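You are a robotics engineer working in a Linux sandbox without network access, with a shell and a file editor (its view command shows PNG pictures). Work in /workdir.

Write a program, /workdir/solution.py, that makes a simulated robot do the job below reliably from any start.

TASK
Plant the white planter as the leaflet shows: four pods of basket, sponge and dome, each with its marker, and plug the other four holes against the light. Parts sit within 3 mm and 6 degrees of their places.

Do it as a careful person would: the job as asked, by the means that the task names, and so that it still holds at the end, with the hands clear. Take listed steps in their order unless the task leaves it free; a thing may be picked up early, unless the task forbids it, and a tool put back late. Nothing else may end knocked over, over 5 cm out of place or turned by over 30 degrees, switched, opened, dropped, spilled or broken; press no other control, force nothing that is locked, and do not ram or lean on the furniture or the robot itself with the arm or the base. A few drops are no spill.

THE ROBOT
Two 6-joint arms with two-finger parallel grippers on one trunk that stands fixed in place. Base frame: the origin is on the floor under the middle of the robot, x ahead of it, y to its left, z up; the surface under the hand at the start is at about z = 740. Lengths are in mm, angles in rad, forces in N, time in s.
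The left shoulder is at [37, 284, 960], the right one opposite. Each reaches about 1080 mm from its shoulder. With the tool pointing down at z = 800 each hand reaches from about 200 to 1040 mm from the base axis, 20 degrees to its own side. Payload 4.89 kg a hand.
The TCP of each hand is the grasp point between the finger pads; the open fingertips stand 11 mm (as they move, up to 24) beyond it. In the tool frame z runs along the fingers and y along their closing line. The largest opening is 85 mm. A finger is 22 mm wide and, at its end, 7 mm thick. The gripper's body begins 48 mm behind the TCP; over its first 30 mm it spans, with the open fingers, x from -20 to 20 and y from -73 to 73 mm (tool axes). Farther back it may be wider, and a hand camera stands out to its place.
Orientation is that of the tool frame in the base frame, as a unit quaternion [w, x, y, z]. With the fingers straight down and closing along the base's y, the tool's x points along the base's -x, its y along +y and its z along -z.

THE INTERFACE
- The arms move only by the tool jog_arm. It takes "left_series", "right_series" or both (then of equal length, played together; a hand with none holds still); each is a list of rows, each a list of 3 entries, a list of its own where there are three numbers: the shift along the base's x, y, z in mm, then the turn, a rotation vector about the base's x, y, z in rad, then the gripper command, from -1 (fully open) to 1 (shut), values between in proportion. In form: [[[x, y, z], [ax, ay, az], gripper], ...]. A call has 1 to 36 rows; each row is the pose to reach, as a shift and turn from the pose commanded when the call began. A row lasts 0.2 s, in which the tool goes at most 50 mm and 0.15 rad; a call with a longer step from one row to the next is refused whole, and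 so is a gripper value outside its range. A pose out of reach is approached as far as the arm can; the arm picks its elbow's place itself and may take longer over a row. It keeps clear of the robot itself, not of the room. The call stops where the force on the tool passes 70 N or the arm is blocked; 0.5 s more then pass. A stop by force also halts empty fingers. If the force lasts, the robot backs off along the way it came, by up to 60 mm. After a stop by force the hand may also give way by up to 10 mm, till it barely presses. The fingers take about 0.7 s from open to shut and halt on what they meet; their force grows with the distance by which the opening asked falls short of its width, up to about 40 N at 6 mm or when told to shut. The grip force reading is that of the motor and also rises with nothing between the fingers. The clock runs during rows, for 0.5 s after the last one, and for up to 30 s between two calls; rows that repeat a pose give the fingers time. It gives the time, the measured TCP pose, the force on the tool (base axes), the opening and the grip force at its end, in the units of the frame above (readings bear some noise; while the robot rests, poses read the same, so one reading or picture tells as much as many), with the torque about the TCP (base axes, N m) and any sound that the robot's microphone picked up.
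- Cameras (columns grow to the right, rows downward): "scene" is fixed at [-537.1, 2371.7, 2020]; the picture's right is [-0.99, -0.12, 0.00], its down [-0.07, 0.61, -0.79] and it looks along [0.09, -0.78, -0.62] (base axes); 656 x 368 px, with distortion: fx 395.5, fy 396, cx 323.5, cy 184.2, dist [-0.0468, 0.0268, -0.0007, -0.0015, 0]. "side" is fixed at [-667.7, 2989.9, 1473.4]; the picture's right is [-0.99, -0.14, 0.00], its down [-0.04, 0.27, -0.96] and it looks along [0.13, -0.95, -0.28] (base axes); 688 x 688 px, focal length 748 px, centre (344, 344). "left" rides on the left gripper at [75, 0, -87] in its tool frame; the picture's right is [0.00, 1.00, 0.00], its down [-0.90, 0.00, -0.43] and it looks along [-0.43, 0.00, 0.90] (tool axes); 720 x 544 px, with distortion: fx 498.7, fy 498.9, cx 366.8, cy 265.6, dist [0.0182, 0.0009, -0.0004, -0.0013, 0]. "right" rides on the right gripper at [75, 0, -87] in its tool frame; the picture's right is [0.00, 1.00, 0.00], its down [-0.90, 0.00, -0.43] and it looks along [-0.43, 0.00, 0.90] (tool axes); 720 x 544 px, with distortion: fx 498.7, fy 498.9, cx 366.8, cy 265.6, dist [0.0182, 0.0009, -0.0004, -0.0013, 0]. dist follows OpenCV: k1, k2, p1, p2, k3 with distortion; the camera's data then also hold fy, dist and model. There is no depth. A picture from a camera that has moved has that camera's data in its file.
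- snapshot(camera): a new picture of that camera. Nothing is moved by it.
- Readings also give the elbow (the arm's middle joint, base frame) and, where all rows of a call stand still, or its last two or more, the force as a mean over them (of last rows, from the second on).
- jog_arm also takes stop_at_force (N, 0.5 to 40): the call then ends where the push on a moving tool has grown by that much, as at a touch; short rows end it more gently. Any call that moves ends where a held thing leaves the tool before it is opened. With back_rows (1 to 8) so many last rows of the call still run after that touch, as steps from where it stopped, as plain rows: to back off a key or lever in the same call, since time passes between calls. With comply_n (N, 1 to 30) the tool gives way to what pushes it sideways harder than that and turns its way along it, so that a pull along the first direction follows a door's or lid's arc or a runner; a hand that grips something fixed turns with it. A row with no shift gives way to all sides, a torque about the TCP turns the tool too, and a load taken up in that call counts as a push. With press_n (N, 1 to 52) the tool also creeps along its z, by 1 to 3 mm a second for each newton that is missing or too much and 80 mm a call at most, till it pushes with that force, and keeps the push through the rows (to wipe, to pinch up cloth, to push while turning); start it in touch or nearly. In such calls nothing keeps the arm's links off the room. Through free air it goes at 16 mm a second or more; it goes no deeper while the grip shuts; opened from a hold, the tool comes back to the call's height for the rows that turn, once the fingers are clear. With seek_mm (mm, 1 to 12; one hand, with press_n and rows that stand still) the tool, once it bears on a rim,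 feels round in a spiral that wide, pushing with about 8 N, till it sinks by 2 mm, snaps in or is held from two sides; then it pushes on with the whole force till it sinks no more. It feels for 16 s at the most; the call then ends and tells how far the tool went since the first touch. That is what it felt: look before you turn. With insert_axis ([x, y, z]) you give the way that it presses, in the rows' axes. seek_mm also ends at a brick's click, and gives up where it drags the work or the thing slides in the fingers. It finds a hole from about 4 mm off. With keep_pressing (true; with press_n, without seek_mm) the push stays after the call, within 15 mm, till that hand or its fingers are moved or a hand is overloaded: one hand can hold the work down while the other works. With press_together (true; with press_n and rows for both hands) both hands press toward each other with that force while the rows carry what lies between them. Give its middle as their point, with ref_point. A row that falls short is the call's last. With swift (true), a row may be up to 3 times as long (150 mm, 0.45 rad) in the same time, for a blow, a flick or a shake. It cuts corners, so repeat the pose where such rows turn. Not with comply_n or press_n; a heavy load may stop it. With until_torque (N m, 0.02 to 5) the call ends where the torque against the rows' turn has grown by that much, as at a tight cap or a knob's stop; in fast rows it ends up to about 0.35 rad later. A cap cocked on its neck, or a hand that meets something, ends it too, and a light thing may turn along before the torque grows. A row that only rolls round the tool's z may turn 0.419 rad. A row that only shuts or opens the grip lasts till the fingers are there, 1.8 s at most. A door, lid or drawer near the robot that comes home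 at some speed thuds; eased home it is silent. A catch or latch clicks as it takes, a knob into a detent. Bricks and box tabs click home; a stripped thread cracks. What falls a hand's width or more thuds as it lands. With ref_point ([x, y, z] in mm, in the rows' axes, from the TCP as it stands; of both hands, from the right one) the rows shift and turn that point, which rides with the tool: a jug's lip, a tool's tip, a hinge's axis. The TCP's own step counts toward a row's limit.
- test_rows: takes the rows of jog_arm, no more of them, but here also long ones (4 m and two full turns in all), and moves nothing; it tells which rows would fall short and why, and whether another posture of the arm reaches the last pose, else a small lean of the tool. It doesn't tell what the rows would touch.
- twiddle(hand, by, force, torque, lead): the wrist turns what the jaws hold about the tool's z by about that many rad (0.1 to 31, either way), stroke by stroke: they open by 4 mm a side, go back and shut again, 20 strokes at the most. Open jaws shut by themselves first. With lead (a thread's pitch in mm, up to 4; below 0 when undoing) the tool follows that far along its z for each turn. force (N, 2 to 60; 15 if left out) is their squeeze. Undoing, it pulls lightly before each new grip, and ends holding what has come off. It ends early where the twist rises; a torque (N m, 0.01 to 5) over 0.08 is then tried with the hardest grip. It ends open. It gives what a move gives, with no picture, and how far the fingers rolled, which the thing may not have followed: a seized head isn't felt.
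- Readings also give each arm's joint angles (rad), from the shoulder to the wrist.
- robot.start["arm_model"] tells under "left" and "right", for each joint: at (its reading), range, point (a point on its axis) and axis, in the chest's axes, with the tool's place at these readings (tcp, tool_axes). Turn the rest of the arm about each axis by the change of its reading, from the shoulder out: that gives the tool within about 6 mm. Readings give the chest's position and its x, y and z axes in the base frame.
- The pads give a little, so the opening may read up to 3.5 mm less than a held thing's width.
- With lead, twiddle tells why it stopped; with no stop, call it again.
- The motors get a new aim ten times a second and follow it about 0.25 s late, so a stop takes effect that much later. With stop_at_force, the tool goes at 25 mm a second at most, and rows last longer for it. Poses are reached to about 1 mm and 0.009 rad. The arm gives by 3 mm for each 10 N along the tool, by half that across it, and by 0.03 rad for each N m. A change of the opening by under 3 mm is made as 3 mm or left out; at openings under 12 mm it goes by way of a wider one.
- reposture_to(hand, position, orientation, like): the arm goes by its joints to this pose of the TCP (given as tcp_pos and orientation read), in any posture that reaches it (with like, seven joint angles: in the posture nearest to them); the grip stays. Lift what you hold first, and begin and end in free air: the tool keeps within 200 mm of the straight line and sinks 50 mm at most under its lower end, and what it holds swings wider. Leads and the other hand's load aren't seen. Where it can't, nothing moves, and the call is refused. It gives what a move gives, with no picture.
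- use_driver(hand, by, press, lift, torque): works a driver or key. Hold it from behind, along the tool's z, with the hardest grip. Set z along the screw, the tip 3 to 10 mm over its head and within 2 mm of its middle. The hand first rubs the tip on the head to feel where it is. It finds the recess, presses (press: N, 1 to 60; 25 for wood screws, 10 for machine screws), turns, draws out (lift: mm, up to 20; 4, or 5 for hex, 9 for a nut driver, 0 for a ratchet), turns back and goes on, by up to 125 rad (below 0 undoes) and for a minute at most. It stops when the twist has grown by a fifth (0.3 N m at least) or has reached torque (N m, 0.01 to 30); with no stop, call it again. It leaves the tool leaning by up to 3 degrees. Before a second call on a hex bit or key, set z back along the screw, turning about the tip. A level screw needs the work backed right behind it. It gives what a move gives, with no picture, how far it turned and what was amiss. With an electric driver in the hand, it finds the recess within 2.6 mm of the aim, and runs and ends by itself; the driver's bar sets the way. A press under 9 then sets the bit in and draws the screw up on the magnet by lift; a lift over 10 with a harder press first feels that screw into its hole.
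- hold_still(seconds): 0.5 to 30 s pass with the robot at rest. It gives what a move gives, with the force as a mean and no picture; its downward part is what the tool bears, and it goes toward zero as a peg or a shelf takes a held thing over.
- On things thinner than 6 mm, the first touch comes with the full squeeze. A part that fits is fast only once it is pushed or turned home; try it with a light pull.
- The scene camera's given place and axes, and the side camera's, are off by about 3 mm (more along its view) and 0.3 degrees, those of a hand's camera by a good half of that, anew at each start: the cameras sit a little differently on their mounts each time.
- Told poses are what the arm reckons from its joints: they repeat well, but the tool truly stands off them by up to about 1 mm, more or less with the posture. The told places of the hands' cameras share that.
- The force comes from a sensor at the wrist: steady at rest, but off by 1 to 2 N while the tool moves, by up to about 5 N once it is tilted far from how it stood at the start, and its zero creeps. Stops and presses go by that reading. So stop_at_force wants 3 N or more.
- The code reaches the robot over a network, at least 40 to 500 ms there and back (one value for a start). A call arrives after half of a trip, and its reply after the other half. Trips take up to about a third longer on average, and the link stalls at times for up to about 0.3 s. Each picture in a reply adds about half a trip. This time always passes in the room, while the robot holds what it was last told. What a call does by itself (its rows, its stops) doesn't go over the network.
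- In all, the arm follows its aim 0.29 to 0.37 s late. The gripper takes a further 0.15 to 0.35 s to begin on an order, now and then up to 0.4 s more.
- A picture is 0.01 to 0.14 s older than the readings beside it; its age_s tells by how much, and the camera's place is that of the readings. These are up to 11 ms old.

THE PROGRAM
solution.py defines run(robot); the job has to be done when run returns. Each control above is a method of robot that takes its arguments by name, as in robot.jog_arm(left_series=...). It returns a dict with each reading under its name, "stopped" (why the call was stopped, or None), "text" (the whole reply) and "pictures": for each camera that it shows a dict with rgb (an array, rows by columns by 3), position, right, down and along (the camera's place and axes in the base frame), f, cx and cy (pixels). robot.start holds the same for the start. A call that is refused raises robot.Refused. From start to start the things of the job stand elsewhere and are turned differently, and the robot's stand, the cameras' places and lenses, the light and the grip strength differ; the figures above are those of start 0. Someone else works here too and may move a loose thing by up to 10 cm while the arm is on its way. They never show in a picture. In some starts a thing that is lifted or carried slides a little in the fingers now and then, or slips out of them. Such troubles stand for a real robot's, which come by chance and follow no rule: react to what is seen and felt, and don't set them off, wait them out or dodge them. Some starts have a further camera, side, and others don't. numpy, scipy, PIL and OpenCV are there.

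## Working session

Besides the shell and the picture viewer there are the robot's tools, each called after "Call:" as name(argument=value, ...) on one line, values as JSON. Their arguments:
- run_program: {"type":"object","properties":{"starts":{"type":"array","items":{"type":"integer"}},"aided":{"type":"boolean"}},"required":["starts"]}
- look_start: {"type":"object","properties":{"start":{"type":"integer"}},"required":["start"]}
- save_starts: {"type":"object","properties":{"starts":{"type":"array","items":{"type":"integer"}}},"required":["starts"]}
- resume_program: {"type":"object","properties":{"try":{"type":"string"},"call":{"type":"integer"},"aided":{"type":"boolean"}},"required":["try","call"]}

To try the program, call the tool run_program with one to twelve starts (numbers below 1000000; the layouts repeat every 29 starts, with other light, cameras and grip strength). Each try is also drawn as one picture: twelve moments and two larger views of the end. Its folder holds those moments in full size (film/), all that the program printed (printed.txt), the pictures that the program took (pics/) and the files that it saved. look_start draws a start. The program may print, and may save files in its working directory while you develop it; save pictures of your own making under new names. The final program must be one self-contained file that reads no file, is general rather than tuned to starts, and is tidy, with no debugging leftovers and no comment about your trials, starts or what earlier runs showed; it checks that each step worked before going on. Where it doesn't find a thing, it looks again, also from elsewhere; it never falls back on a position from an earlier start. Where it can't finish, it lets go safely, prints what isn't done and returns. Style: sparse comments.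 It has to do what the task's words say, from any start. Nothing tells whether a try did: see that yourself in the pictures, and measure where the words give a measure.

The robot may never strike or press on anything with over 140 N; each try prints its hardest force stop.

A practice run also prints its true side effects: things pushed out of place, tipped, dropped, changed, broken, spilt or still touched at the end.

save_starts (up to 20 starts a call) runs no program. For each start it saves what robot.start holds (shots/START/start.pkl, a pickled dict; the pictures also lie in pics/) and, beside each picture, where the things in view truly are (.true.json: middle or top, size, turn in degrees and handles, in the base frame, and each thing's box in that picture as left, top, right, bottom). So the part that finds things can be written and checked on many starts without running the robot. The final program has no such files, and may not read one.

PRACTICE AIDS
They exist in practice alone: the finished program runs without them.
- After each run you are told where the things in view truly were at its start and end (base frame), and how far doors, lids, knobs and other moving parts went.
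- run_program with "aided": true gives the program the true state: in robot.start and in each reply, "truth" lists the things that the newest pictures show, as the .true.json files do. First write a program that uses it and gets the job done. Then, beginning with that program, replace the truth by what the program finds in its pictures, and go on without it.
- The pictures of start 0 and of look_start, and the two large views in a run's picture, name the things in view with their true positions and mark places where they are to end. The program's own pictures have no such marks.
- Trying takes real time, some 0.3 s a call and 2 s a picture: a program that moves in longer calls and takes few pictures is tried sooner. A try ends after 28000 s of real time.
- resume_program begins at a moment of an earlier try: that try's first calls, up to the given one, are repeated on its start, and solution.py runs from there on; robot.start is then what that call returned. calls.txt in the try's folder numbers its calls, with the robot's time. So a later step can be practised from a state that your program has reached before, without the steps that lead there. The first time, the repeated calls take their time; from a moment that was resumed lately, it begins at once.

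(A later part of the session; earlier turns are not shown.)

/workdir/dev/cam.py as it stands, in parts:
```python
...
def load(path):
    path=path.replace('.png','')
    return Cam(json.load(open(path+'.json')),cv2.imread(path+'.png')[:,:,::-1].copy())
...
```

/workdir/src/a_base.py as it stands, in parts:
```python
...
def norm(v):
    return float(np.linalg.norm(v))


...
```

Call:
run_program(starts=[114,115,116,117,118,119,120,121,122,123,124,125], aided=true)

```text
start 114: the program ran to its end; ended at 57 s after 35 calls; force stops 0; side effects: none; picture: runs/011_start114/film.png
truly, at the start (base frame, mm): white planter middle [650.0, -71.0, 787.0], turned -30.0 degrees; pod basket middle [471.0, 110.0, 752.0], turned 90.0 degrees; sown peat sponge middle [551.0, 226.0, 768.0], turned -90.0 degrees; pod dome middle [527.0, -259.0, 756.0], turned -37.0 degrees; hole plug middle [500.0, -382.0, 755.0], turned 73.0 degrees; basil marker middle [551.0, -484.0, 794.0], turned -90.0 degrees; pod basket middle [623.0, 151.0, 773.0], turned -90.0 degrees; sown peat sponge middle [589.0, 282.0, 750.0], turned -3.0 degrees; pod dome middle [622.0, -290.0, 760.0], turned 166.0 degrees; hole plug middle [623.0, -417.0, 759.0], turned -65.0 degrees; dill marker middle [623.0, -484.0, 794.0], turned -90.0 degrees; pod basket middle [695.0, 151.0, 773.0], turned -90.0 degrees; sown peat sponge middle [703.0, 295.0, 750.0], turned -17.0 degrees; pod dome middle [679.0, -339.0, 765.0], turned 92.0 degrees; hole plug middle [710.0, -428.0, 759.0], turned 91.0 degrees; thyme marker middle [695.0, -484.0, 794.0], turned -90.0 degrees
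truly, at the end (base frame, mm): white planter middle [650.0, -71.0, 787.0], turned -30.0 degrees; pod basket middle [471.0, 110.0, 752.0], turned 90.0 degrees; sown peat sponge middle [551.0, 226.0, 768.0], turned -90.0 degrees; pod dome middle [527.0, -259.0, 756.0], turned -37.0 degrees; hole plug middle [500.0, -382.0, 755.0], turned 73.0 degrees; basil marker middle [551.0, -484.0, 794.0], turned -90.0 degrees; pod basket middle [623.0, 151.0, 773.0], turned -90.0 degrees; sown peat sponge middle [589.0, 282.0, 750.0], turned -3.0 degrees; pod dome middle [622.0, -290.0, 760.0], turned 166.0 degrees; hole plug middle [623.0, -417.0, 759.0], turned -65.0 degrees; dill marker middle [623.0, -484.0, 794.0], turned -90.0 degrees; pod basket middle [695.0, 151.0, 773.0], turned -90.0 degrees; sown peat sponge middle [703.0, 295.0, 750.0], turned -17.0 degrees; pod dome middle [679.0, -339.0, 765.0], turned 92.0 degrees; hole plug middle [710.0, -428.0, 759.0], turned 91.0 degrees; thyme marker middle [695.0, -484.0, 794.0], turned -90.0 degrees
skip side 796 [ 757. -490. 1338.]
skip side 830 [ 790.  304. 1338.]
skip cal 810 [ 731.   86. 1265.]

start 115: the program ran to its end; ended at 64 s after 40 calls; force stops 0; side effects: none; picture: runs/011_start115/film.png
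truly, at the start (base frame, mm): white planter middle [590.0, 19.0, 787.0], turned 99.0 degrees; pod basket middle [444.0, 186.0, 755.0], turned 12.0 degrees; sown peat sponge middle [451.0, 326.0, 768.0], turned -90.0 degrees; pod basket middle [523.0, 251.0, 773.0], turned -90.0 degrees; sown peat sponge middle [523.0, 326.0, 768.0], turned -90.0 degrees; pod dome middle [491.0, -183.0, 756.0], turned -87.0 degrees; hole plug middle [523.0, -317.0, 759.0], turned -65.0 degrees; dill marker middle [523.0, -384.0, 794.0], turned -90.0 degrees; pod basket middle [595.0, 251.0, 773.0], turned -90.0 degrees; sown peat sponge middle [611.0, 383.0, 750.0], turned -38.0 degrees; pod dome middle [614.0, -188.0, 757.0], turned -101.0 degrees; hole plug middle [595.0, -317.0, 759.0], turned -40.0 degrees; thyme marker middle [595.0, -384.0, 794.0], turned -90.0 degrees; pod basket middle [667.0, 251.0, 773.0], turned -90.0 degrees; sown peat sponge middle [667.0, 326.0, 768.0], turned -90.0 degrees; pod dome middle [667.0, -244.0, 765.0], turned -90.0 degrees
truly, at the end (base frame, mm): white planter middle [590.0, 19.0, 787.0], turned 99.0 degrees; pod basket middle [444.0, 186.0, 755.0], turned 12.0 degrees; sown peat sponge middle [451.0, 326.0, 768.0], turned -90.0 degrees; pod dome middle [410.0, -189.0, 760.0], turned -176.0 degrees; hole plug middle [440.0, -275.0, 759.0], turned 67.0 degrees; basil marker middle [451.0, -384.0, 794.0], turned -90.0 degrees; pod basket middle [523.0, 251.0, 773.0], turned -90.0 degrees; sown peat sponge middle [523.0, 326.0, 768.0], turned -90.0 degrees; pod dome middle [491.0, -183.0, 756.0], turned -87.0 degrees; hole plug middle [523.0, -317.0, 759.0], turned -65.0 degrees; dill marker middle [523.0, -384.0, 794.0], turned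 -90.0 degrees; pod basket middle [595.0, 251.0, 773.0], turned -90.0 degrees; sown peat sponge middle [611.0, 383.0, 750.0], turned -38.0 degrees; pod dome middle [614.0, -188.0, 757.0], turned -101.0 degrees; hole plug middle [595.0, -317.0, 759.0], turned -40.0 degrees; thyme marker middle [595.0, -384.0, 794.0], turned -90.0 degrees

start 116: the program ran to its end; ended at 65 s after 36 calls; force stops 0; side effects: none; picture: runs/011_start116/film.png
truly, at the start (base frame, mm): white planter middle [622.0, -26.0, 787.0], turned -92.0 degrees; pod basket middle [514.0, 239.0, 773.0], turned -110.0 degrees; sown peat sponge middle [517.0, 385.0, 750.0], turned 177.0 degrees; pod dome middle [495.0, -172.0, 756.0], turned 31.0 degrees; hole plug middle [529.0, -290.0, 759.0], turned 65.0 degrees; basil marker middle [551.0, -384.0, 794.0], turned -90.0 degrees; pod basket middle [632.0, 217.0, 773.0], turned -109.0 degrees; sown peat sponge middle [690.0, 382.0, 750.0], turned -22.0 degrees; pod dome middle [602.0, -252.0, 765.0], turned 154.0 degrees; hole plug middle [623.0, -317.0, 759.0], turned -65.0 degrees; dill marker middle [623.0, -384.0, 794.0], turned -90.0 degrees; pod basket middle [702.0, 213.0, 773.0], turned -102.0 degrees; sown peat sponge middle [695.0, 326.0, 768.0], turned -90.0 degrees; pod dome middle [695.0, -244.0, 765.0], turned -90.0 degrees; hole plug middle [695.0, -317.0, 759.0], turned -40.0 degrees; thyme marker middle [695.0, -384.0, 794.0], turned -90.0 degrees
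truly, at the end (base frame, mm): white planter middle [622.0, -26.0, 787.0], turned -92.0 degrees; pod basket middle [514.0, 239.0, 773.0], turned -110.0 degrees; sown peat sponge middle [517.0, 385.0, 750.0], turned 177.0 degrees; pod dome middle [495.0, -172.0, 756.0], turned 31.0 degrees; hole plug middle [529.0, -290.0, 759.0], turned 65.0 degrees; basil marker middle [551.0, -384.0, 794.0], turned -90.0 degrees; pod basket middle [632.0, 217.0, 773.0], turned -109.0 degrees; sown peat sponge middle [690.0, 382.0, 750.0], turned -22.0 degrees; pod dome middle [602.0, -252.0, 765.0], turned 154.0 degrees; hole plug middle [623.0, -317.0, 759.0], turned -65.0 degrees; dill marker middle [623.0, -384.0, 794.0], turned -90.0 degrees; pod basket middle [702.0, 213.0, 773.0], turned -102.0 degrees; sown peat sponge middle [695.0, 326.0, 768.0], turned -90.0 degrees; pod dome middle [695.0, -244.0, 765.0], turned -90.0 degrees; hole plug middle [695.0, -317.0, 759.0], turned -40.0 degrees; thyme marker middle [695.0, -384.0, 794.0], turned -90.0 degrees
skip side 806 [ 772. -404. 1338.]
skip side 808 [ 774.  395. 1338.]

start 117: the program crashed; ended at 0 s after 0 calls; force stops 0; side effects: none; picture: runs/011_start117/film.png
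truly, at the start (base frame, mm): white planter middle [546.0, 10.0, 787.0], turned -81.0 degrees; pod basket middle [359.0, 188.0, 755.0], turned -42.0 degrees; sown peat sponge middle [449.0, 360.0, 768.0], turned -55.0 degrees; pod dome middle [413.0, -203.0, 759.0], turned 73.0 degrees; hole plug middle [400.0, -305.0, 759.0], turned 132.0 degrees; pod basket middle [473.0, 251.0, 773.0], turned -90.0 degrees; sown peat sponge middle [488.0, 382.0, 750.0], turned -157.0 degrees; pod dome middle [479.0, -260.0, 765.0], turned -91.0 degrees; pod basket middle [545.0, 251.0, 773.0], turned -90.0 degrees; sown peat sponge middle [545.0, 326.0, 768.0], turned -90.0 degrees; pod dome middle [551.0, -233.0, 765.0], turned -69.0 degrees; hole plug middle [549.0, -334.0, 759.0], turned -41.0 degrees; pod basket middle [617.0, 251.0, 773.0], turned -90.0 degrees; sown peat sponge middle [617.0, 326.0, 768.0], turned -90.0 degrees; pod dome middle [623.0, -263.0, 765.0], turned -91.0 degrees; hole plug middle [621.0, -336.0, 759.0], turned -16.0 degrees
truly, at the end (base frame, mm): white planter middle [546.0, 10.0, 787.0], turned -81.0 degrees; pod basket middle [359.0, 188.0, 755.0], turned -42.0 degrees; sown peat sponge middle [449.0, 360.0, 768.0], turned -55.0 degrees; pod dome middle [413.0, -203.0, 759.0], turned 73.0 degrees; hole plug middle [400.0, -305.0, 759.0], turned 132.0 degrees; pod basket middle [473.0, 251.0, 773.0], turned -90.0 degrees; sown peat sponge middle [488.0, 382.0, 750.0], turned -157.0 degrees; pod dome middle [479.0, -260.0, 765.0], turned -91.0 degrees; pod basket middle [545.0, 251.0, 773.0], turned -90.0 degrees; sown peat sponge middle [545.0, 326.0, 768.0], turned -90.0 degrees; pod dome middle [551.0, -233.0, 765.0], turned -69.0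 degrees; hole plug middle [549.0, -334.0, 759.0], turned -41.0 degrees; pod basket middle [617.0, 251.0, 773.0], turned -90.0 degrees; sown peat sponge middle [617.0, 326.0, 768.0], turned -90.0 degrees; pod dome middle [623.0, -263.0, 765.0], turned -91.0 degrees; hole plug middle [621.0, -336.0, 759.0], turned -16.0 degrees
Traceback (most recent call last):
  File "solution.py", line 186, in run
    th=g('thyme marker'); pl=g('white planter'); pl[2]=832
  File "solution.py", line 185, in <lambda>
    g=lambda n:[np.array(t['centre']) for t in T if t['name']==n][0]
               ~~~~~~~~~~~~~~~~~~~~~~~~~~~~~~~~~~~~~~~~~~~~~~~~~~^^^
IndexError: list index out of range

start 118: the program ran to its end; ended at 79 s after 40 calls; force stops 0; side effects: none; picture: runs/011_start118/film.png
truly, at the start (base frame, mm): white planter middle [505.0, -2.0, 787.0], turned -65.0 degrees; pod basket middle [398.0, 217.0, 773.0], turned -112.0 degrees; sown peat sponge middle [370.0, 308.0, 768.0], turned -43.0 degrees; pod dome middle [360.0, -265.0, 765.0], turned 50.0 degrees; pod basket middle [473.0, 251.0, 773.0], turned -90.0 degrees; sown peat sponge middle [473.0, 326.0, 768.0], turned -90.0 degrees; pod dome middle [468.0, -250.0, 765.0], turned -86.0 degrees; hole plug middle [473.0, -323.0, 759.0], turned -61.0 degrees; dill marker middle [477.0, -389.0, 794.0], turned -86.0 degrees; pod basket middle [550.0, 285.0, 773.0], turned 76.0 degrees; sown peat sponge middle [538.0, 386.0, 750.0], turned 19.0 degrees; pod dome middle [540.0, -245.0, 765.0], turned -86.0 degrees; hole plug middle [545.0, -318.0, 759.0], turned -36.0 degrees; thyme marker middle [549.0, -384.0, 794.0], turned -86.0 degrees; pod basket middle [617.0, 251.0, 773.0],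 turned -90.0 degrees; sown peat sponge middle [617.0, 326.0, 768.0], turned -90.0 degrees
truly, at the end (base frame, mm): white planter middle [505.0, -2.0, 787.0], turned -65.0 degrees; pod basket middle [398.0, 217.0, 773.0], turned -112.0 degrees; sown peat sponge middle [370.0, 308.0, 768.0], turned -43.0 degrees; pod dome middle [360.0, -265.0, 765.0], turned 50.0 degrees; hole plug middle [401.0, -327.0, 759.0], turned -86.0 degrees; basil marker middle [405.0, -394.0, 794.0], turned -86.0 degrees; pod basket middle [473.0, 251.0, 773.0], turned -90.0 degrees; sown peat sponge middle [473.0, 326.0, 768.0], turned -90.0 degrees; pod dome middle [468.0, -250.0, 765.0], turned -86.0 degrees; hole plug middle [473.0, -323.0, 759.0], turned -61.0 degrees; dill marker middle [477.0, -389.0, 794.0], turned -86.0 degrees; pod basket middle [550.0, 285.0, 773.0], turned 76.0 degrees; sown peat sponge middle [538.0, 386.0, 750.0], turned 19.0 degrees; pod dome middle [540.0, -245.0, 765.0], turned -86.0 degrees; hole plug middle [545.0, -318.0, 759.0], turned -36.0 degrees; thyme marker middle [549.0, -384.0, 794.0], turned -86.0 degrees

start 119: the program ran to its end; ended at 65 s after 34 calls; force stops 0; side effects: none; picture: runs/011_start119/film.png
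truly, at the start (base frame, mm): white planter middle [717.0, -12.0, 787.0], turned 103.0 degrees; pod basket middle [517.0, 259.0, 752.0], turned 70.0 degrees; sown peat sponge middle [582.0, 286.0, 768.0], turned -5.0 degrees; pod dome middle [568.0, -119.0, 757.0], turned -170.0 degrees; hole plug middle [544.0, -309.0, 751.0], turned -63.0 degrees; basil marker middle [601.0, -384.0, 794.0], turned -90.0 degrees; pod basket middle [673.0, 251.0, 773.0], turned -90.0 degrees; sown peat sponge middle [646.0, 356.0, 768.0], turned -56.0 degrees; pod dome middle [644.0, -249.0, 765.0], turned -64.0 degrees; hole plug middle [673.0, -317.0, 759.0], turned -65.0 degrees; dill marker middle [673.0, -384.0, 794.0], turned -90.0 degrees; pod basket middle [745.0, 251.0, 773.0], turned -90.0 degrees; sown peat sponge middle [745.0, 326.0, 768.0], turned -90.0 degrees; pod dome middle [745.0, -244.0, 765.0], turned -90.0 degrees; hole plug middle [745.0, -317.0, 759.0], turned -40.0 degrees; thyme marker middle [745.0, -384.0, 794.0], turned -90.0 degrees
truly, at the end (base frame, mm): white planter middle [717.0, -12.0, 787.0], turned 103.0 degrees; pod basket middle [517.0, 259.0, 752.0], turned 70.0 degrees; sown peat sponge middle [582.0, 286.0, 768.0], turned -5.0 degrees; pod dome middle [568.0, -119.0, 757.0], turned -170.0 degrees; hole plug middle [544.0, -309.0, 751.0], turned -63.0 degrees; basil marker middle [601.0, -384.0, 794.0], turned -90.0 degrees; pod basket middle [673.0, 251.0, 773.0], turned -90.0 degrees; sown peat sponge middle [646.0, 356.0, 768.0], turned -56.0 degrees; pod dome middle [644.0, -249.0, 765.0], turned -64.0 degrees; hole plug middle [673.0, -317.0, 759.0], turned -65.0 degrees; dill marker middle [673.0, -384.0, 794.0], turned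 -90.0 degrees; pod basket middle [745.0, 251.0, 773.0], turned -90.0 degrees; sown peat sponge middle [745.0, 326.0, 768.0], turned -90.0 degrees; pod dome middle [745.0, -244.0, 765.0], turned -90.0 degrees; hole plug middle [745.0, -317.0, 759.0], turned -40.0 degrees; thyme marker middle [745.0, -384.0, 794.0], turned -90.0 degrees
skip side 851 [ 822. -401. 1338.]
skip cal 824 [ 780. -163. 1266.]
skip side 853 [ 824.  395. 1338.]
skip cal 835 [ 785.  141. 1266.]

start 120: the program ran to its end; ended at 82 s after 40 calls; force stops 0; side effects: none; picture: runs/011_start120/film.png
truly, at the start (base frame, mm): white planter middle [592.0, 8.0, 787.0], turned 9.0 degrees; pod basket middle [468.0, 247.0, 773.0], turned 24.0 degrees; sown peat sponge middle [519.0, 360.0, 768.0], turned -4.0 degrees; pod dome middle [437.0, -223.0, 756.0], turned 63.0 degrees; hole plug middle [501.0, -317.0, 759.0], turned -90.0 degrees; basil marker middle [501.0, -384.0, 794.0], turned -90.0 degrees; pod basket middle [573.0, 251.0, 773.0], turned -90.0 degrees; sown peat sponge middle [573.0, 326.0, 768.0], turned -90.0 degrees; pod dome middle [551.0, -188.0, 760.0], turned 110.0 degrees; hole plug middle [564.0, -284.0, 759.0], turned -88.0 degrees; dill marker middle [573.0, -384.0, 794.0], turned -90.0 degrees; pod basket middle [645.0, 251.0, 773.0], turned -90.0 degrees; sown peat sponge middle [645.0, 326.0, 768.0], turned -90.0 degrees; pod dome middle [604.0, -189.0, 759.0], turned 172.0 degrees; hole plug middle [641.0, -285.0, 759.0], turned -117.0 degrees; thyme marker middle [645.0, -384.0, 794.0], turned -90.0 degrees
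truly, at the end (base frame, mm): white planter middle [592.0, 8.0, 787.0], turned 9.0 degrees; pod basket middle [468.0, 247.0, 773.0], turned 24.0 degrees; sown peat sponge middle [519.0, 360.0, 768.0], turned -4.0 degrees; pod dome middle [437.0, -223.0, 756.0], turned 63.0 degrees; hole plug middle [501.0, -317.0, 759.0], turned -90.0 degrees; basil marker middle [501.0, -384.0, 794.0], turned -90.0 degrees; pod basket middle [573.0, 251.0, 773.0], turned -90.0 degrees; sown peat sponge middle [573.0, 326.0, 768.0], turned -90.0 degrees; pod dome middle [551.0, -188.0, 760.0], turned 110.0 degrees; hole plug middle [564.0, -284.0, 759.0], turned -88.0 degrees; dill marker middle [573.0, -384.0, 794.0], turned -90.0 degrees; pod basket middle [645.0, 251.0, 773.0], turned -90.0 degrees; sown peat sponge middle [645.0, 326.0, 768.0], turned -90.0 degrees; pod dome middle [604.0, -189.0, 759.0], turned 172.0 degrees; hole plug middle [641.0, -285.0, 759.0], turned -117.0 degrees; thyme marker middle [645.0, -384.0, 794.0], turned -90.0 degrees

start 121: the program ran to its end; ended at 75 s after 36 calls; force stops 0; side effects: none; picture: runs/011_start121/film.png
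truly, at the start (base frame, mm): white planter middle [656.0, -24.0, 787.0], turned -19.0 degrees; pod basket middle [514.0, 182.0, 755.0], turned -32.0 degrees; sown peat sponge middle [588.0, 380.0, 750.0], turned -179.0 degrees; pod dome middle [528.0, -192.0, 760.0], turned -36.0 degrees; hole plug middle [536.0, -311.0, 759.0], turned 66.0 degrees; basil marker middle [551.0, -384.0, 794.0], turned -90.0 degrees; pod basket middle [623.0, 245.0, 773.0], turned -91.0 degrees; sown peat sponge middle [625.0, 320.0, 768.0], turned -91.0 degrees; pod dome middle [614.0, -212.0, 765.0], turned -156.0 degrees; hole plug middle [623.0, -317.0, 759.0], turned -65.0 degrees; dill marker middle [623.0, -384.0, 794.0], turned -90.0 degrees; pod basket middle [695.0, 244.0, 773.0], turned -91.0 degrees; sown peat sponge middle [729.0, 378.0, 750.0], turned -3.0 degrees; pod dome middle [702.0, -189.0, 759.0], turned -13.0 degrees; hole plug middle [695.0, -317.0, 759.0], turned -40.0 degrees; thyme marker middle [695.0, -384.0, 794.0], turned -90.0 degrees
truly, at the end (base frame, mm): white planter middle [656.0, -24.0, 787.0], turned -19.0 degrees; pod basket middle [514.0, 182.0, 755.0], turned -32.0 degrees; sown peat sponge middle [588.0, 380.0, 750.0], turned -179.0 degrees; pod dome middle [528.0, -192.0, 760.0], turned -36.0 degrees; hole plug middle [536.0, -311.0, 759.0], turned 66.0 degrees; basil marker middle [551.0, -384.0, 794.0], turned -90.0 degrees; pod basket middle [623.0, 245.0, 773.0], turned -91.0 degrees; sown peat sponge middle [625.0, 320.0, 768.0], turned -91.0 degrees; pod dome middle [614.0, -212.0, 765.0], turned -156.0 degrees; hole plug middle [623.0, -317.0, 759.0], turned -65.0 degrees; dill marker middle [623.0, -384.0, 794.0], turned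 -90.0 degrees; pod basket middle [695.0, 244.0, 773.0], turned -91.0 degrees; sown peat sponge middle [729.0, 378.0, 750.0], turned -3.0 degrees; pod dome middle [702.0, -189.0, 759.0], turned -13.0 degrees; hole plug middle [695.0, -317.0, 759.0], turned -40.0 degrees; thyme marker middle [695.0, -384.0, 794.0], turned -90.0 degrees
skip side 807 [ 773. -402. 1337.]
skip side 808 [ 774.  395. 1338.]

start 122: the program ran to its end; ended at 71 s after 40 calls; force stops 0; side effects: none; picture: runs/011_start122/film.png
truly, at the start (base frame, mm): white planter middle [525.0, 19.0, 787.0], turned -104.0 degrees; pod basket middle [451.0, 251.0, 773.0], turned -90.0 degrees; sown peat sponge middle [451.0, 326.0, 768.0], turned -90.0 degrees; pod dome middle [452.0, -230.0, 765.0], turned -95.0 degrees; pod basket middle [523.0, 251.0, 773.0], turned -90.0 degrees; sown peat sponge middle [490.0, 390.0, 750.0], turned -173.0 degrees; pod dome middle [524.0, -236.0, 765.0], turned -95.0 degrees; hole plug middle [518.0, -309.0, 759.0], turned -70.0 degrees; dill marker middle [512.0, -376.0, 794.0], turned -95.0 degrees; pod basket middle [595.0, 251.0, 773.0], turned -90.0 degrees; sown peat sponge middle [589.0, 382.0, 750.0], turned 1.0 degrees; pod dome middle [618.0, -184.0, 756.0], turned 95.0 degrees; hole plug middle [590.0, -315.0, 759.0], turned -45.0 degrees; thyme marker middle [584.0, -382.0, 794.0], turned -95.0 degrees; pod basket middle [667.0, 251.0, 773.0], turned -90.0 degrees; sown peat sponge middle [667.0, 326.0, 768.0], turned -90.0 degrees
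truly, at the end (base frame, mm): white planter middle [525.0, 19.0, 787.0], turned -104.0 degrees; pod basket middle [451.0, 251.0, 773.0], turned -90.0 degrees; sown peat sponge middle [451.0, 326.0, 768.0], turned -90.0 degrees; pod dome middle [452.0, -230.0, 765.0], turned -95.0 degrees; hole plug middle [415.0, -293.0, 759.0], turned -28.0 degrees; basil marker middle [441.0, -370.0, 794.0], turned -95.0 degrees; pod basket middle [523.0, 251.0, 773.0], turned -90.0 degrees; sown peat sponge middle [490.0, 390.0, 750.0], turned -173.0 degrees; pod dome middle [524.0, -236.0, 765.0], turned -95.0 degrees; hole plug middle [518.0, -309.0, 759.0], turned -70.0 degrees; dill marker middle [512.0, -376.0, 794.0], turned -95.0 degrees; pod basket middle [595.0, 251.0, 773.0], turned -90.0 degrees; sown peat sponge middle [589.0, 382.0, 750.0], turned 1.0 degrees; pod dome middle [618.0, -184.0, 756.0], turned 95.0 degrees; hole plug middle [590.0, -315.0, 759.0], turned -45.0 degrees; thyme marker middle [584.0, -382.0, 794.0], turned -95.0 degrees

start 123: the program ran to its end; ended at 66 s after 40 calls; force stops 0; side effects: none; picture: runs/011_start123/film.png
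truly, at the start (base frame, mm): white planter middle [554.0, -25.0, 787.0], turned -82.0 degrees; pod basket middle [451.0, 201.0, 773.0], turned -90.0 degrees; sown peat sponge middle [422.0, 343.0, 750.0], turned -8.0 degrees; pod dome middle [465.0, -226.0, 756.0], turned 1.0 degrees; hole plug middle [417.0, -382.0, 759.0], turned -63.0 degrees; basil marker middle [441.0, -439.0, 794.0], turned -90.0 degrees; pod basket middle [523.0, 201.0, 773.0], turned -90.0 degrees; sown peat sponge middle [527.0, 332.0, 750.0], turned -176.0 degrees; pod dome middle [512.0, -298.0, 765.0], turned -90.0 degrees; hole plug middle [512.0, -371.0, 759.0], turned -65.0 degrees; dill marker middle [513.0, -438.0, 794.0], turned -90.0 degrees; pod basket middle [595.0, 201.0, 773.0], turned -90.0 degrees; sown peat sponge middle [606.0, 332.0, 750.0], turned 169.0 degrees; pod dome middle [596.0, -229.0, 756.0], turned -170.0 degrees; hole plug middle [573.0, -383.0, 759.0], turned -174.0 degrees; thyme marker middle [585.0, -438.0, 794.0], turned -90.0 degrees
truly, at the end (base frame, mm): white planter middle [554.0, -25.0, 787.0], turned -82.0 degrees; pod basket middle [451.0, 201.0, 773.0], turned -90.0 degrees; sown peat sponge middle [422.0, 343.0, 750.0], turned -8.0 degrees; pod dome middle [465.0, -226.0, 756.0], turned 1.0 degrees; hole plug middle [417.0, -382.0, 759.0], turned -63.0 degrees; basil marker middle [441.0, -439.0, 794.0], turned -90.0 degrees; pod basket middle [523.0, 201.0, 773.0], turned -90.0 degrees; sown peat sponge middle [527.0, 332.0, 750.0], turned -176.0 degrees; pod dome middle [512.0, -298.0, 765.0], turned -90.0 degrees; hole plug middle [512.0, -371.0, 759.0], turned -65.0 degrees; dill marker middle [513.0, -438.0, 794.0], turned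 -90.0 degrees; pod basket middle [595.0, 201.0, 773.0], turned -90.0 degrees; sown peat sponge middle [606.0, 332.0, 750.0], turned 169.0 degrees; pod dome middle [596.0, -229.0, 756.0], turned -170.0 degrees; hole plug middle [573.0, -383.0, 759.0], turned -174.0 degrees; thyme marker middle [585.0, -438.0, 794.0], turned -90.0 degrees

start 124: the program ran to its end; ended at 64 s after 40 calls; force stops 0; side effects: none; picture: runs/011_start124/film.png
truly, at the start (base frame, mm): white planter middle [520.0, 2.0, 787.0], turned -90.0 degrees; pod basket middle [367.0, 230.0, 773.0], turned -47.0 degrees; sown peat sponge middle [437.0, 382.0, 750.0], turned 23.0 degrees; hole plug middle [377.0, -303.0, 759.0], turned 33.0 degrees; pod basket middle [473.0, 251.0, 773.0], turned -90.0 degrees; sown peat sponge middle [473.0, 326.0, 768.0], turned -90.0 degrees; pod dome middle [472.0, -263.0, 765.0], turned -87.0 degrees; hole plug middle [476.0, -336.0, 759.0], turned -62.0 degrees; dill marker middle [480.0, -403.0, 794.0], turned -87.0 degrees; pod basket middle [586.0, 188.0, 755.0], turned 171.0 degrees; sown peat sponge middle [545.0, 326.0, 768.0], turned -90.0 degrees; pod dome middle [553.0, -181.0, 757.0], turned -161.0 degrees; hole plug middle [548.0, -332.0, 759.0], turned -37.0 degrees; thyme marker middle [552.0, -399.0, 794.0], turned -87.0 degrees; pod basket middle [642.0, 131.0, 764.0], turned 42.0 degrees; sown peat sponge middle [617.0, 326.0, 768.0], turned -90.0 degrees
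truly, at the end (base frame, mm): white planter middle [520.0, 2.0, 787.0], turned -90.0 degrees; pod basket middle [367.0, 230.0, 773.0], turned -47.0 degrees; sown peat sponge middle [437.0, 382.0, 750.0], turned 23.0 degrees; pod dome middle [372.0, -165.0, 756.0], turned 140.0 degrees; hole plug middle [377.0, -303.0, 759.0], turned 33.0 degrees; basil marker middle [408.0, -407.0, 794.0], turned -87.0 degrees; pod basket middle [473.0, 251.0, 773.0], turned -90.0 degrees; sown peat sponge middle [473.0, 326.0, 768.0], turned -90.0 degrees; pod dome middle [472.0, -263.0, 765.0], turned -87.0 degrees; hole plug middle [476.0, -336.0, 759.0], turned -62.0 degrees; dill marker middle [480.0, -403.0, 794.0], turned -87.0 degrees; pod basket middle [586.0, 188.0, 755.0], turned 171.0 degrees; sown peat sponge middle [545.0, 326.0, 768.0], turned -90.0 degrees; pod dome middle [553.0, -181.0, 757.0], turned -161.0 degrees; hole plug middle [548.0, -332.0, 759.0], turned -37.0 degrees; thyme marker middle [552.0, -399.0, 794.0], turned -87.0 degrees

start 125: the program ran to its end; ended at 67 s after 40 calls; force stops 0; side effects: none; picture: runs/011_start125/film.png
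truly, at the start (base frame, mm): white planter middle [539.0, -52.0, 787.0], turned -8.0 degrees; pod basket middle [368.0, 167.0, 752.0], turned -76.0 degrees; sown peat sponge middle [411.0, 247.0, 768.0], turned -179.0 degrees; pod dome middle [395.0, -257.0, 757.0], turned 144.0 degrees; hole plug middle [417.0, -368.0, 759.0], turned 154.0 degrees; basil marker middle [451.0, -434.0, 794.0], turned -90.0 degrees; pod basket middle [510.0, 137.0, 755.0], turned -95.0 degrees; sown peat sponge middle [512.0, 306.0, 768.0], turned 160.0 degrees; pod dome middle [520.0, -242.0, 760.0], turned -129.0 degrees; hole plug middle [523.0, -367.0, 759.0], turned -65.0 degrees; dill marker middle [523.0, -434.0, 794.0], turned -90.0 degrees; pod basket middle [595.0, 201.0, 773.0], turned -90.0 degrees; sown peat sponge middle [595.0, 276.0, 768.0], turned -90.0 degrees; pod dome middle [604.0, -241.0, 760.0], turned -150.0 degrees; hole plug middle [595.0, -367.0, 759.0], turned -40.0 degrees; thyme marker middle [595.0, -434.0, 794.0], turned -90.0 degrees
truly, at the end (base frame, mm): white planter middle [539.0, -52.0, 787.0], turned -8.0 degrees; pod basket middle [368.0, 167.0, 752.0], turned -76.0 degrees; sown peat sponge middle [411.0, 247.0, 768.0], turned -179.0 degrees; pod dome middle [395.0, -257.0, 757.0], turned 144.0 degrees; hole plug middle [417.0, -368.0, 759.0], turned 154.0 degrees; basil marker middle [451.0, -434.0, 794.0], turned -90.0 degrees; pod basket middle [510.0, 137.0, 755.0], turned -95.0 degrees; sown peat sponge middle [512.0, 306.0, 768.0], turned 160.0 degrees; pod dome middle [520.0, -242.0, 760.0], turned -129.0 degrees; hole plug middle [523.0, -367.0, 759.0], turned -65.0 degrees; dill marker middle [523.0, -434.0, 794.0], turned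 -90.0 degrees; pod basket middle [595.0, 201.0, 773.0], turned -90.0 degrees; sown peat sponge middle [595.0, 276.0, 768.0], turned -90.0 degrees; pod dome middle [604.0, -241.0, 760.0], turned -150.0 degrees; hole plug middle [595.0, -367.0, 759.0], turned -40.0 degrees; thyme marker middle [595.0, -434.0, 794.0], turned -90.0 degrees
```

Call:
run_program(starts=[126,127,128], aided=true)

```text
start 126: the program ran to its end; ended at 63 s after 40 calls; force stops 0; side effects: none; picture: runs/012_start126/film.png
truly, at the start (base frame, mm): white planter middle [505.0, -60.0, 787.0], turned -38.0 degrees; pod basket middle [401.0, 201.0, 773.0], turned -90.0 degrees; sown peat sponge middle [339.0, 265.0, 750.0], turned -107.0 degrees; hole plug middle [356.0, -342.0, 759.0], turned 96.0 degrees; pod basket middle [473.0, 201.0, 773.0], turned -90.0 degrees; sown peat sponge middle [473.0, 276.0, 768.0], turned -90.0 degrees; pod dome middle [456.0, -301.0, 765.0], turned -88.0 degrees; hole plug middle [458.0, -374.0, 759.0], turned -63.0 degrees; pod basket middle [545.0, 201.0, 773.0], turned -90.0 degrees; sown peat sponge middle [545.0, 276.0, 768.0], turned -90.0 degrees; pod dome middle [528.0, -299.0, 765.0], turned -88.0 degrees; hole plug middle [530.0, -372.0, 759.0], turned -38.0 degrees; thyme marker middle [532.0, -439.0, 794.0], turned -88.0 degrees; pod basket middle [617.0, 201.0, 773.0], turned -90.0 degrees; sown peat sponge middle [617.0, 276.0, 768.0], turned -90.0 degrees; pod dome middle [600.0, -297.0, 765.0], turned -88.0 degrees
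truly, at the end (base frame, mm): white planter middle [505.0, -60.0, 787.0], turned -38.0 degrees; pod basket middle [401.0, 201.0, 773.0], turned -90.0 degrees; sown peat sponge middle [339.0, 265.0, 750.0], turned -107.0 degrees; pod dome middle [387.0, -280.0, 765.0], turned -171.0 degrees; hole plug middle [356.0, -342.0, 759.0], turned 96.0 degrees; basil marker middle [388.0, -443.0, 794.0], turned -88.0 degrees; pod basket middle [473.0, 201.0, 773.0], turned -90.0 degrees; sown peat sponge middle [473.0, 276.0, 768.0], turned -90.0 degrees; pod dome middle [456.0, -301.0, 765.0], turned -88.0 degrees; hole plug middle [458.0, -374.0, 759.0], turned -63.0 degrees; dill marker middle [460.0, -441.0, 794.0], turned -88.0 degrees; pod basket middle [545.0, 201.0, 773.0], turned -90.0 degrees; sown peat sponge middle [545.0, 276.0, 768.0], turned -90.0 degrees; pod dome middle [528.0, -299.0, 765.0], turned -88.0 degrees; hole plug middle [530.0, -372.0, 759.0], turned -38.0 degrees; thyme marker middle [532.0, -439.0, 794.0], turned -88.0 degrees

start 127: the program ran to its end; ended at 64 s after 40 calls; force stops 0; side effects: none; picture: runs/012_start127/film.png
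truly, at the start (base frame, mm): white planter middle [623.0, 1.0, 787.0], turned -90.0 degrees; pod basket middle [493.0, 218.0, 773.0], turned 153.0 degrees; sown peat sponge middle [434.0, 391.0, 750.0], turned -89.0 degrees; pod dome middle [468.0, -154.0, 756.0], turned 103.0 degrees; hole plug middle [485.0, -314.0, 759.0], turned 67.0 degrees; basil marker middle [501.0, -384.0, 794.0], turned -90.0 degrees; pod basket middle [573.0, 251.0, 773.0], turned -90.0 degrees; sown peat sponge middle [594.0, 356.0, 768.0], turned -58.0 degrees; pod dome middle [551.0, -209.0, 765.0], turned 23.0 degrees; hole plug middle [573.0, -317.0, 759.0], turned -65.0 degrees; dill marker middle [573.0, -384.0, 794.0], turned -90.0 degrees; pod basket middle [645.0, 251.0, 773.0], turned -90.0 degrees; sown peat sponge middle [653.0, 372.0, 759.0], turned 69.0 degrees; pod dome middle [645.0, -244.0, 765.0], turned -90.0 degrees; hole plug middle [654.0, -325.0, 759.0], turned 61.0 degrees; thyme marker middle [645.0, -384.0, 794.0], turned -90.0 degrees
truly, at the end (base frame, mm): white planter middle [623.0, 1.0, 787.0], turned -90.0 degrees; pod basket middle [493.0, 218.0, 773.0], turned 153.0 degrees; sown peat sponge middle [434.0, 391.0, 750.0], turned -89.0 degrees; pod dome middle [468.0, -154.0, 756.0], turned 103.0 degrees; hole plug middle [485.0, -314.0, 759.0], turned 67.0 degrees; basil marker middle [501.0, -384.0, 794.0], turned -90.0 degrees; pod basket middle [573.0, 251.0, 773.0], turned -90.0 degrees; sown peat sponge middle [594.0, 356.0, 768.0], turned -58.0 degrees; pod dome middle [551.0, -209.0, 765.0], turned 23.0 degrees; hole plug middle [573.0, -317.0, 759.0], turned -65.0 degrees; dill marker middle [573.0, -384.0, 794.0], turned -90.0 degrees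; pod basket middle [645.0, 251.0, 773.0], turned -90.0 degrees; sown peat sponge middle [653.0, 372.0, 759.0], turned 69.0 degrees; pod dome middle [645.0, -244.0, 765.0], turned -90.0 degrees; hole plug middle [654.0, -325.0, 759.0], turned 61.0 degrees; thyme marker middle [645.0, -384.0, 794.0], turned -90.0 degrees

start 128: the program ran to its end; ended at 63 s after 40 calls; force stops 0; side effects: none; picture: runs/012_start128/film.png
truly, at the start (base frame, mm): white planter middle [586.0, -8.0, 787.0], turned -85.0 degrees; pod basket middle [455.0, 185.0, 755.0], turned -153.0 degrees; sown peat sponge middle [487.0, 395.0, 750.0], turned 4.0 degrees; pod dome middle [429.0, -158.0, 756.0], turned -150.0 degrees; basil marker middle [451.0, -384.0, 794.0], turned -90.0 degrees; pod basket middle [523.0, 251.0, 773.0], turned -90.0 degrees; sown peat sponge middle [523.0, 326.0, 768.0], turned -90.0 degrees; pod dome middle [523.0, -244.0, 765.0], turned -90.0 degrees; hole plug middle [523.0, -317.0, 759.0], turned -65.0 degrees; dill marker middle [523.0, -384.0, 794.0], turned -90.0 degrees; pod basket middle [595.0, 251.0, 773.0], turned -90.0 degrees; sown peat sponge middle [610.0, 359.0, 768.0], turned 34.0 degrees; pod dome middle [603.0, -214.0, 765.0], turned -133.0 degrees; hole plug middle [595.0, -317.0, 759.0], turned -40.0 degrees; thyme marker middle [595.0, -384.0, 794.0], turned -90.0 degrees; pod basket middle [667.0, 251.0, 773.0], turned -90.0 degrees
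truly, at the end (base frame, mm): white planter middle [586.0, -8.0, 787.0], turned -85.0 degrees; pod basket middle [455.0, 185.0, 755.0], turned -153.0 degrees; sown peat sponge middle [487.0, 395.0, 750.0], turned 4.0 degrees; pod dome middle [429.0, -158.0, 756.0], turned -150.0 degrees; hole plug middle [449.0, -275.0, 759.0], turned -43.0 degrees; basil marker middle [451.0, -384.0, 794.0], turned -90.0 degrees; pod basket middle [523.0, 251.0, 773.0], turned -90.0 degrees; sown peat sponge middle [523.0, 326.0, 768.0], turned -90.0 degrees; pod dome middle [523.0, -244.0, 765.0], turned -90.0 degrees; hole plug middle [523.0, -317.0, 759.0], turned -65.0 degrees; dill marker middle [523.0, -384.0, 794.0], turned -90.0 degrees; pod basket middle [595.0, 251.0, 773.0], turned -90.0 degrees; sown peat sponge middle [610.0, 359.0, 768.0], turned 34.0 degrees; pod dome middle [603.0, -214.0, 765.0], turned -133.0 degrees; hole plug middle [595.0, -317.0, 759.0], turned -40.0 degrees; thyme marker middle [595.0, -384.0, 794.0], turned -90.0 degrees
```

```bash
cd /workdir; cat > dev/data.py <<'E'
import glob,json,pickle,os,re,cv2,numpy as np
def picture(path):
    path=path.replace('.png','')
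    d=json.load(open(path+'.json'))
    d={k:(np.array(v) if isinstance(v,list) else v) for k,v in d.items()}
    d['rgb']=cv2.imread(path+'.png')[:,:,::-1].copy()
    return d
def things(t): return (t['things'] if isinstance(t,dict) else t) or []
def survey(s):
    run=glob.glob(f'/workdir/runs/0[01]*_start{s}')[0]
    log=pickle.load(open(run+'/log.pkl','rb'))
    f=[x for x in sorted(glob.glob(run+'/pics/*.png')) if not os.path.basename(x).startswith('000')]
    assert len(f)==len(log)
    T=[]
    lists=[things(l['truth']) for l in log if l.get('truth')]+[json.load(open(x))['things'] for x in glob.glob(f'/workdir/shots/{s%29}/pics/*.true.json')]
    for tl in lists:
        for t in tl:
            if not any(u['name']==t['name'] and np.linalg.norm(np.subtract(u['centre'],t['centre']))<8 for u in T): T.append(t)
    for l,x in zip(log,f): l['file']=x
    return log,T
STARTS=[s for s in range(100,129) if s!=117]
E
cd dev; python3 -c "
from data import *
from collections import Counter
names=Counter()
for s in STARTS:
    log,T=survey(s)
    c=Counter(t['name'] for t in T); names.update(c)
    print(s,s%29,[c[n] for n in('pod basket','sown peat sponge','pod dome','hole plug')],' '.join('%s(%d,%d,%d t%d)'%(t['name'].split()[-1][:4],*t['centre'],t['tilt']) for t in T if t['tilt']>8 and not('sponge' in t['name'] and t['tilt']==84) and 'pl' in t['name']+'pl' and t['name'].split()[-1] in('basket','sponge','dome','plug','marker')))
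print(names)
log,T=survey(118)
for t in T:
    if t['name'].split()[-1] not in('basket','sponge','dome','plug','marker'): print(t)
"
```

```text
100 13 [3, 3, 3, 3] bask(305,233,752 t84)
101 14 [3, 3, 3, 3] 
102 15 [3, 3, 3, 3] 
103 16 [4, 4, 3, 3] bask(788,134,755 t77)
104 17 [4, 4, 3, 3] dome(614,-144,756 t180) bask(758,187,755 t77) bask(831,188,755 t77)
105 18 [3, 3, 3, 3] plug(448,-334,755 t25) bask(563,192,764 t62) dome(640,-189,759 t27)
106 19 [4, 4, 4, 4] dome(410,-117,757 t102) bask(524,184,755 t77) bask(639,186,755 t77)
107 20 [4, 4, 4, 4] bask(335,196,755 t77) dome(595,-237,760 t38)
108 21 [4, 4, 4, 3] dome(685,-188,759 t25)
109 22 [4, 4, 4, 4] 
110 23 [4, 4, 4, 4] bask(551,189,755 t77) plug(497,-295,755 t24)
111 24 [4, 4, 4, 3] plug(547,-323,755 t26) dome(668,-191,759 t29)
112 25 [4, 4, 4, 3] bask(320,252,752 t84) dome(614,-189,759 t26)
113 26 [4, 4, 4, 3] bask(496,188,755 t77)
114 27 [4, 4, 4, 3] bask(471,110,752 t84) plug(500,-382,755 t31) dome(622,-290,760 t37)
115 28 [4, 4, 4, 4] bask(444,186,755 t77) dome(410,-189,760 t30)
116 0 [4, 4, 4, 4] 
118 2 [4, 4, 4, 4] 
119 3 [3, 3, 3, 3] bask(517,259,752 t84) dome(568,-119,757 t110)
120 4 [4, 4, 4, 4] dome(551,-188,760 t36) dome(604,-189,759 t26)
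121 5 [4, 3, 3, 3] bask(514,182,755 t77) dome(528,-192,760 t37) dome(702,-189,759 t27)
122 6 [4, 4, 4, 4] 
123 7 [4, 4, 3, 3] 
124 8 [4, 4, 4, 4] bask(586,188,755 t77) dome(553,-181,757 t110)
125 9 [4, 4, 3, 3] bask(368,167,752 t84) bask(510,137,755 t77) dome(520,-242,760 t40) dome(604,-241,760 t38)
126 10 [4, 4, 4, 4] 
127 11 [4, 4, 4, 3] 
128 12 [4, 4, 3, 3] bask(455,185,755 t77)
Counter({'pod basket': 107, 'sown peat sponge': 106, 'pod dome': 101, 'hole plug': 95, 'white planter': 28, 'basil marker': 28, 'dill marker': 28, 'thyme marker': 28, 'basket board': 12, 'planting leaflet': 11, 'dome board': 11, 'mint marker': 7})
{'name': 'white planter', 'centre': [505.0, -2.0, 787.0], 'size': [315.0, 150.0, 95.0], 'yaw': -65.0, 'tilt': 0, 'foot_top_z': [740.0, 835.0]}
{'name': 'planting leaflet', 'centre': [831.0, -28.0, 873.0], 'size': [420.0, 193.0, 265.0], 'yaw': -84.0, 'tilt': 0, 'foot_top_z': [740.0, 1005.0]}
{'name': 'basket board', 'centre': [509.0, 286.0, 752.0], 'size': [150.0, 300.0, 25.0], 'yaw': -90.0, 'tilt': 0, 'foot_top_z': [740.0, 765.0]}
{'name': 'dome board', 'centre': [508.0, -312.0, 759.0], 'size': [210.0, 300.0, 39.0], 'yaw': -86.0, 'tilt': 0, 'foot_top_z': [740.0, 779.0]}
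```

```bash
cd /workdir
cd dev; cat > t.py <<'E'
from data import *
out=[]
for s,arm,k in((104,'right',0),(124,'right',1),(106,'left',0),(121,'left',1)):
    log,T=survey(s)
    l=[l for l in log if l['arm']==arm and l['tag']=='side'][k]
    a=picture(l['file'])['rgb']
    b=cv2.GaussianBlur(a.astype(np.float32),(0,0),.8)+4
    c=np.log(b[...,0]/b[...,2]); m=np.median(c[:340,200:520])
    g=np.log(b[...,1]**2/b[...,0]/b[...,2]); g-=np.median(g[:340,200:520])
    L=np.log(b[...,1]); L-=np.median(L[:340,200:520])
    f=lambda x:cv2.cvtColor(np.clip(x*255,0,255).astype(np.uint8),cv2.COLOR_GRAY2BGR)
    print(m)
    out.append(np.vstack([x[20:480,170:550] for x in(a[:,:,::-1],f((m-c)/.8+.25),f(g/.8+.5))]))
cv2.imwrite('../pics/a.png',np.hstack(out))
E
python3 t.py
```

```text
0.5207115
0.6691159
0.6269507
0.62328154
```

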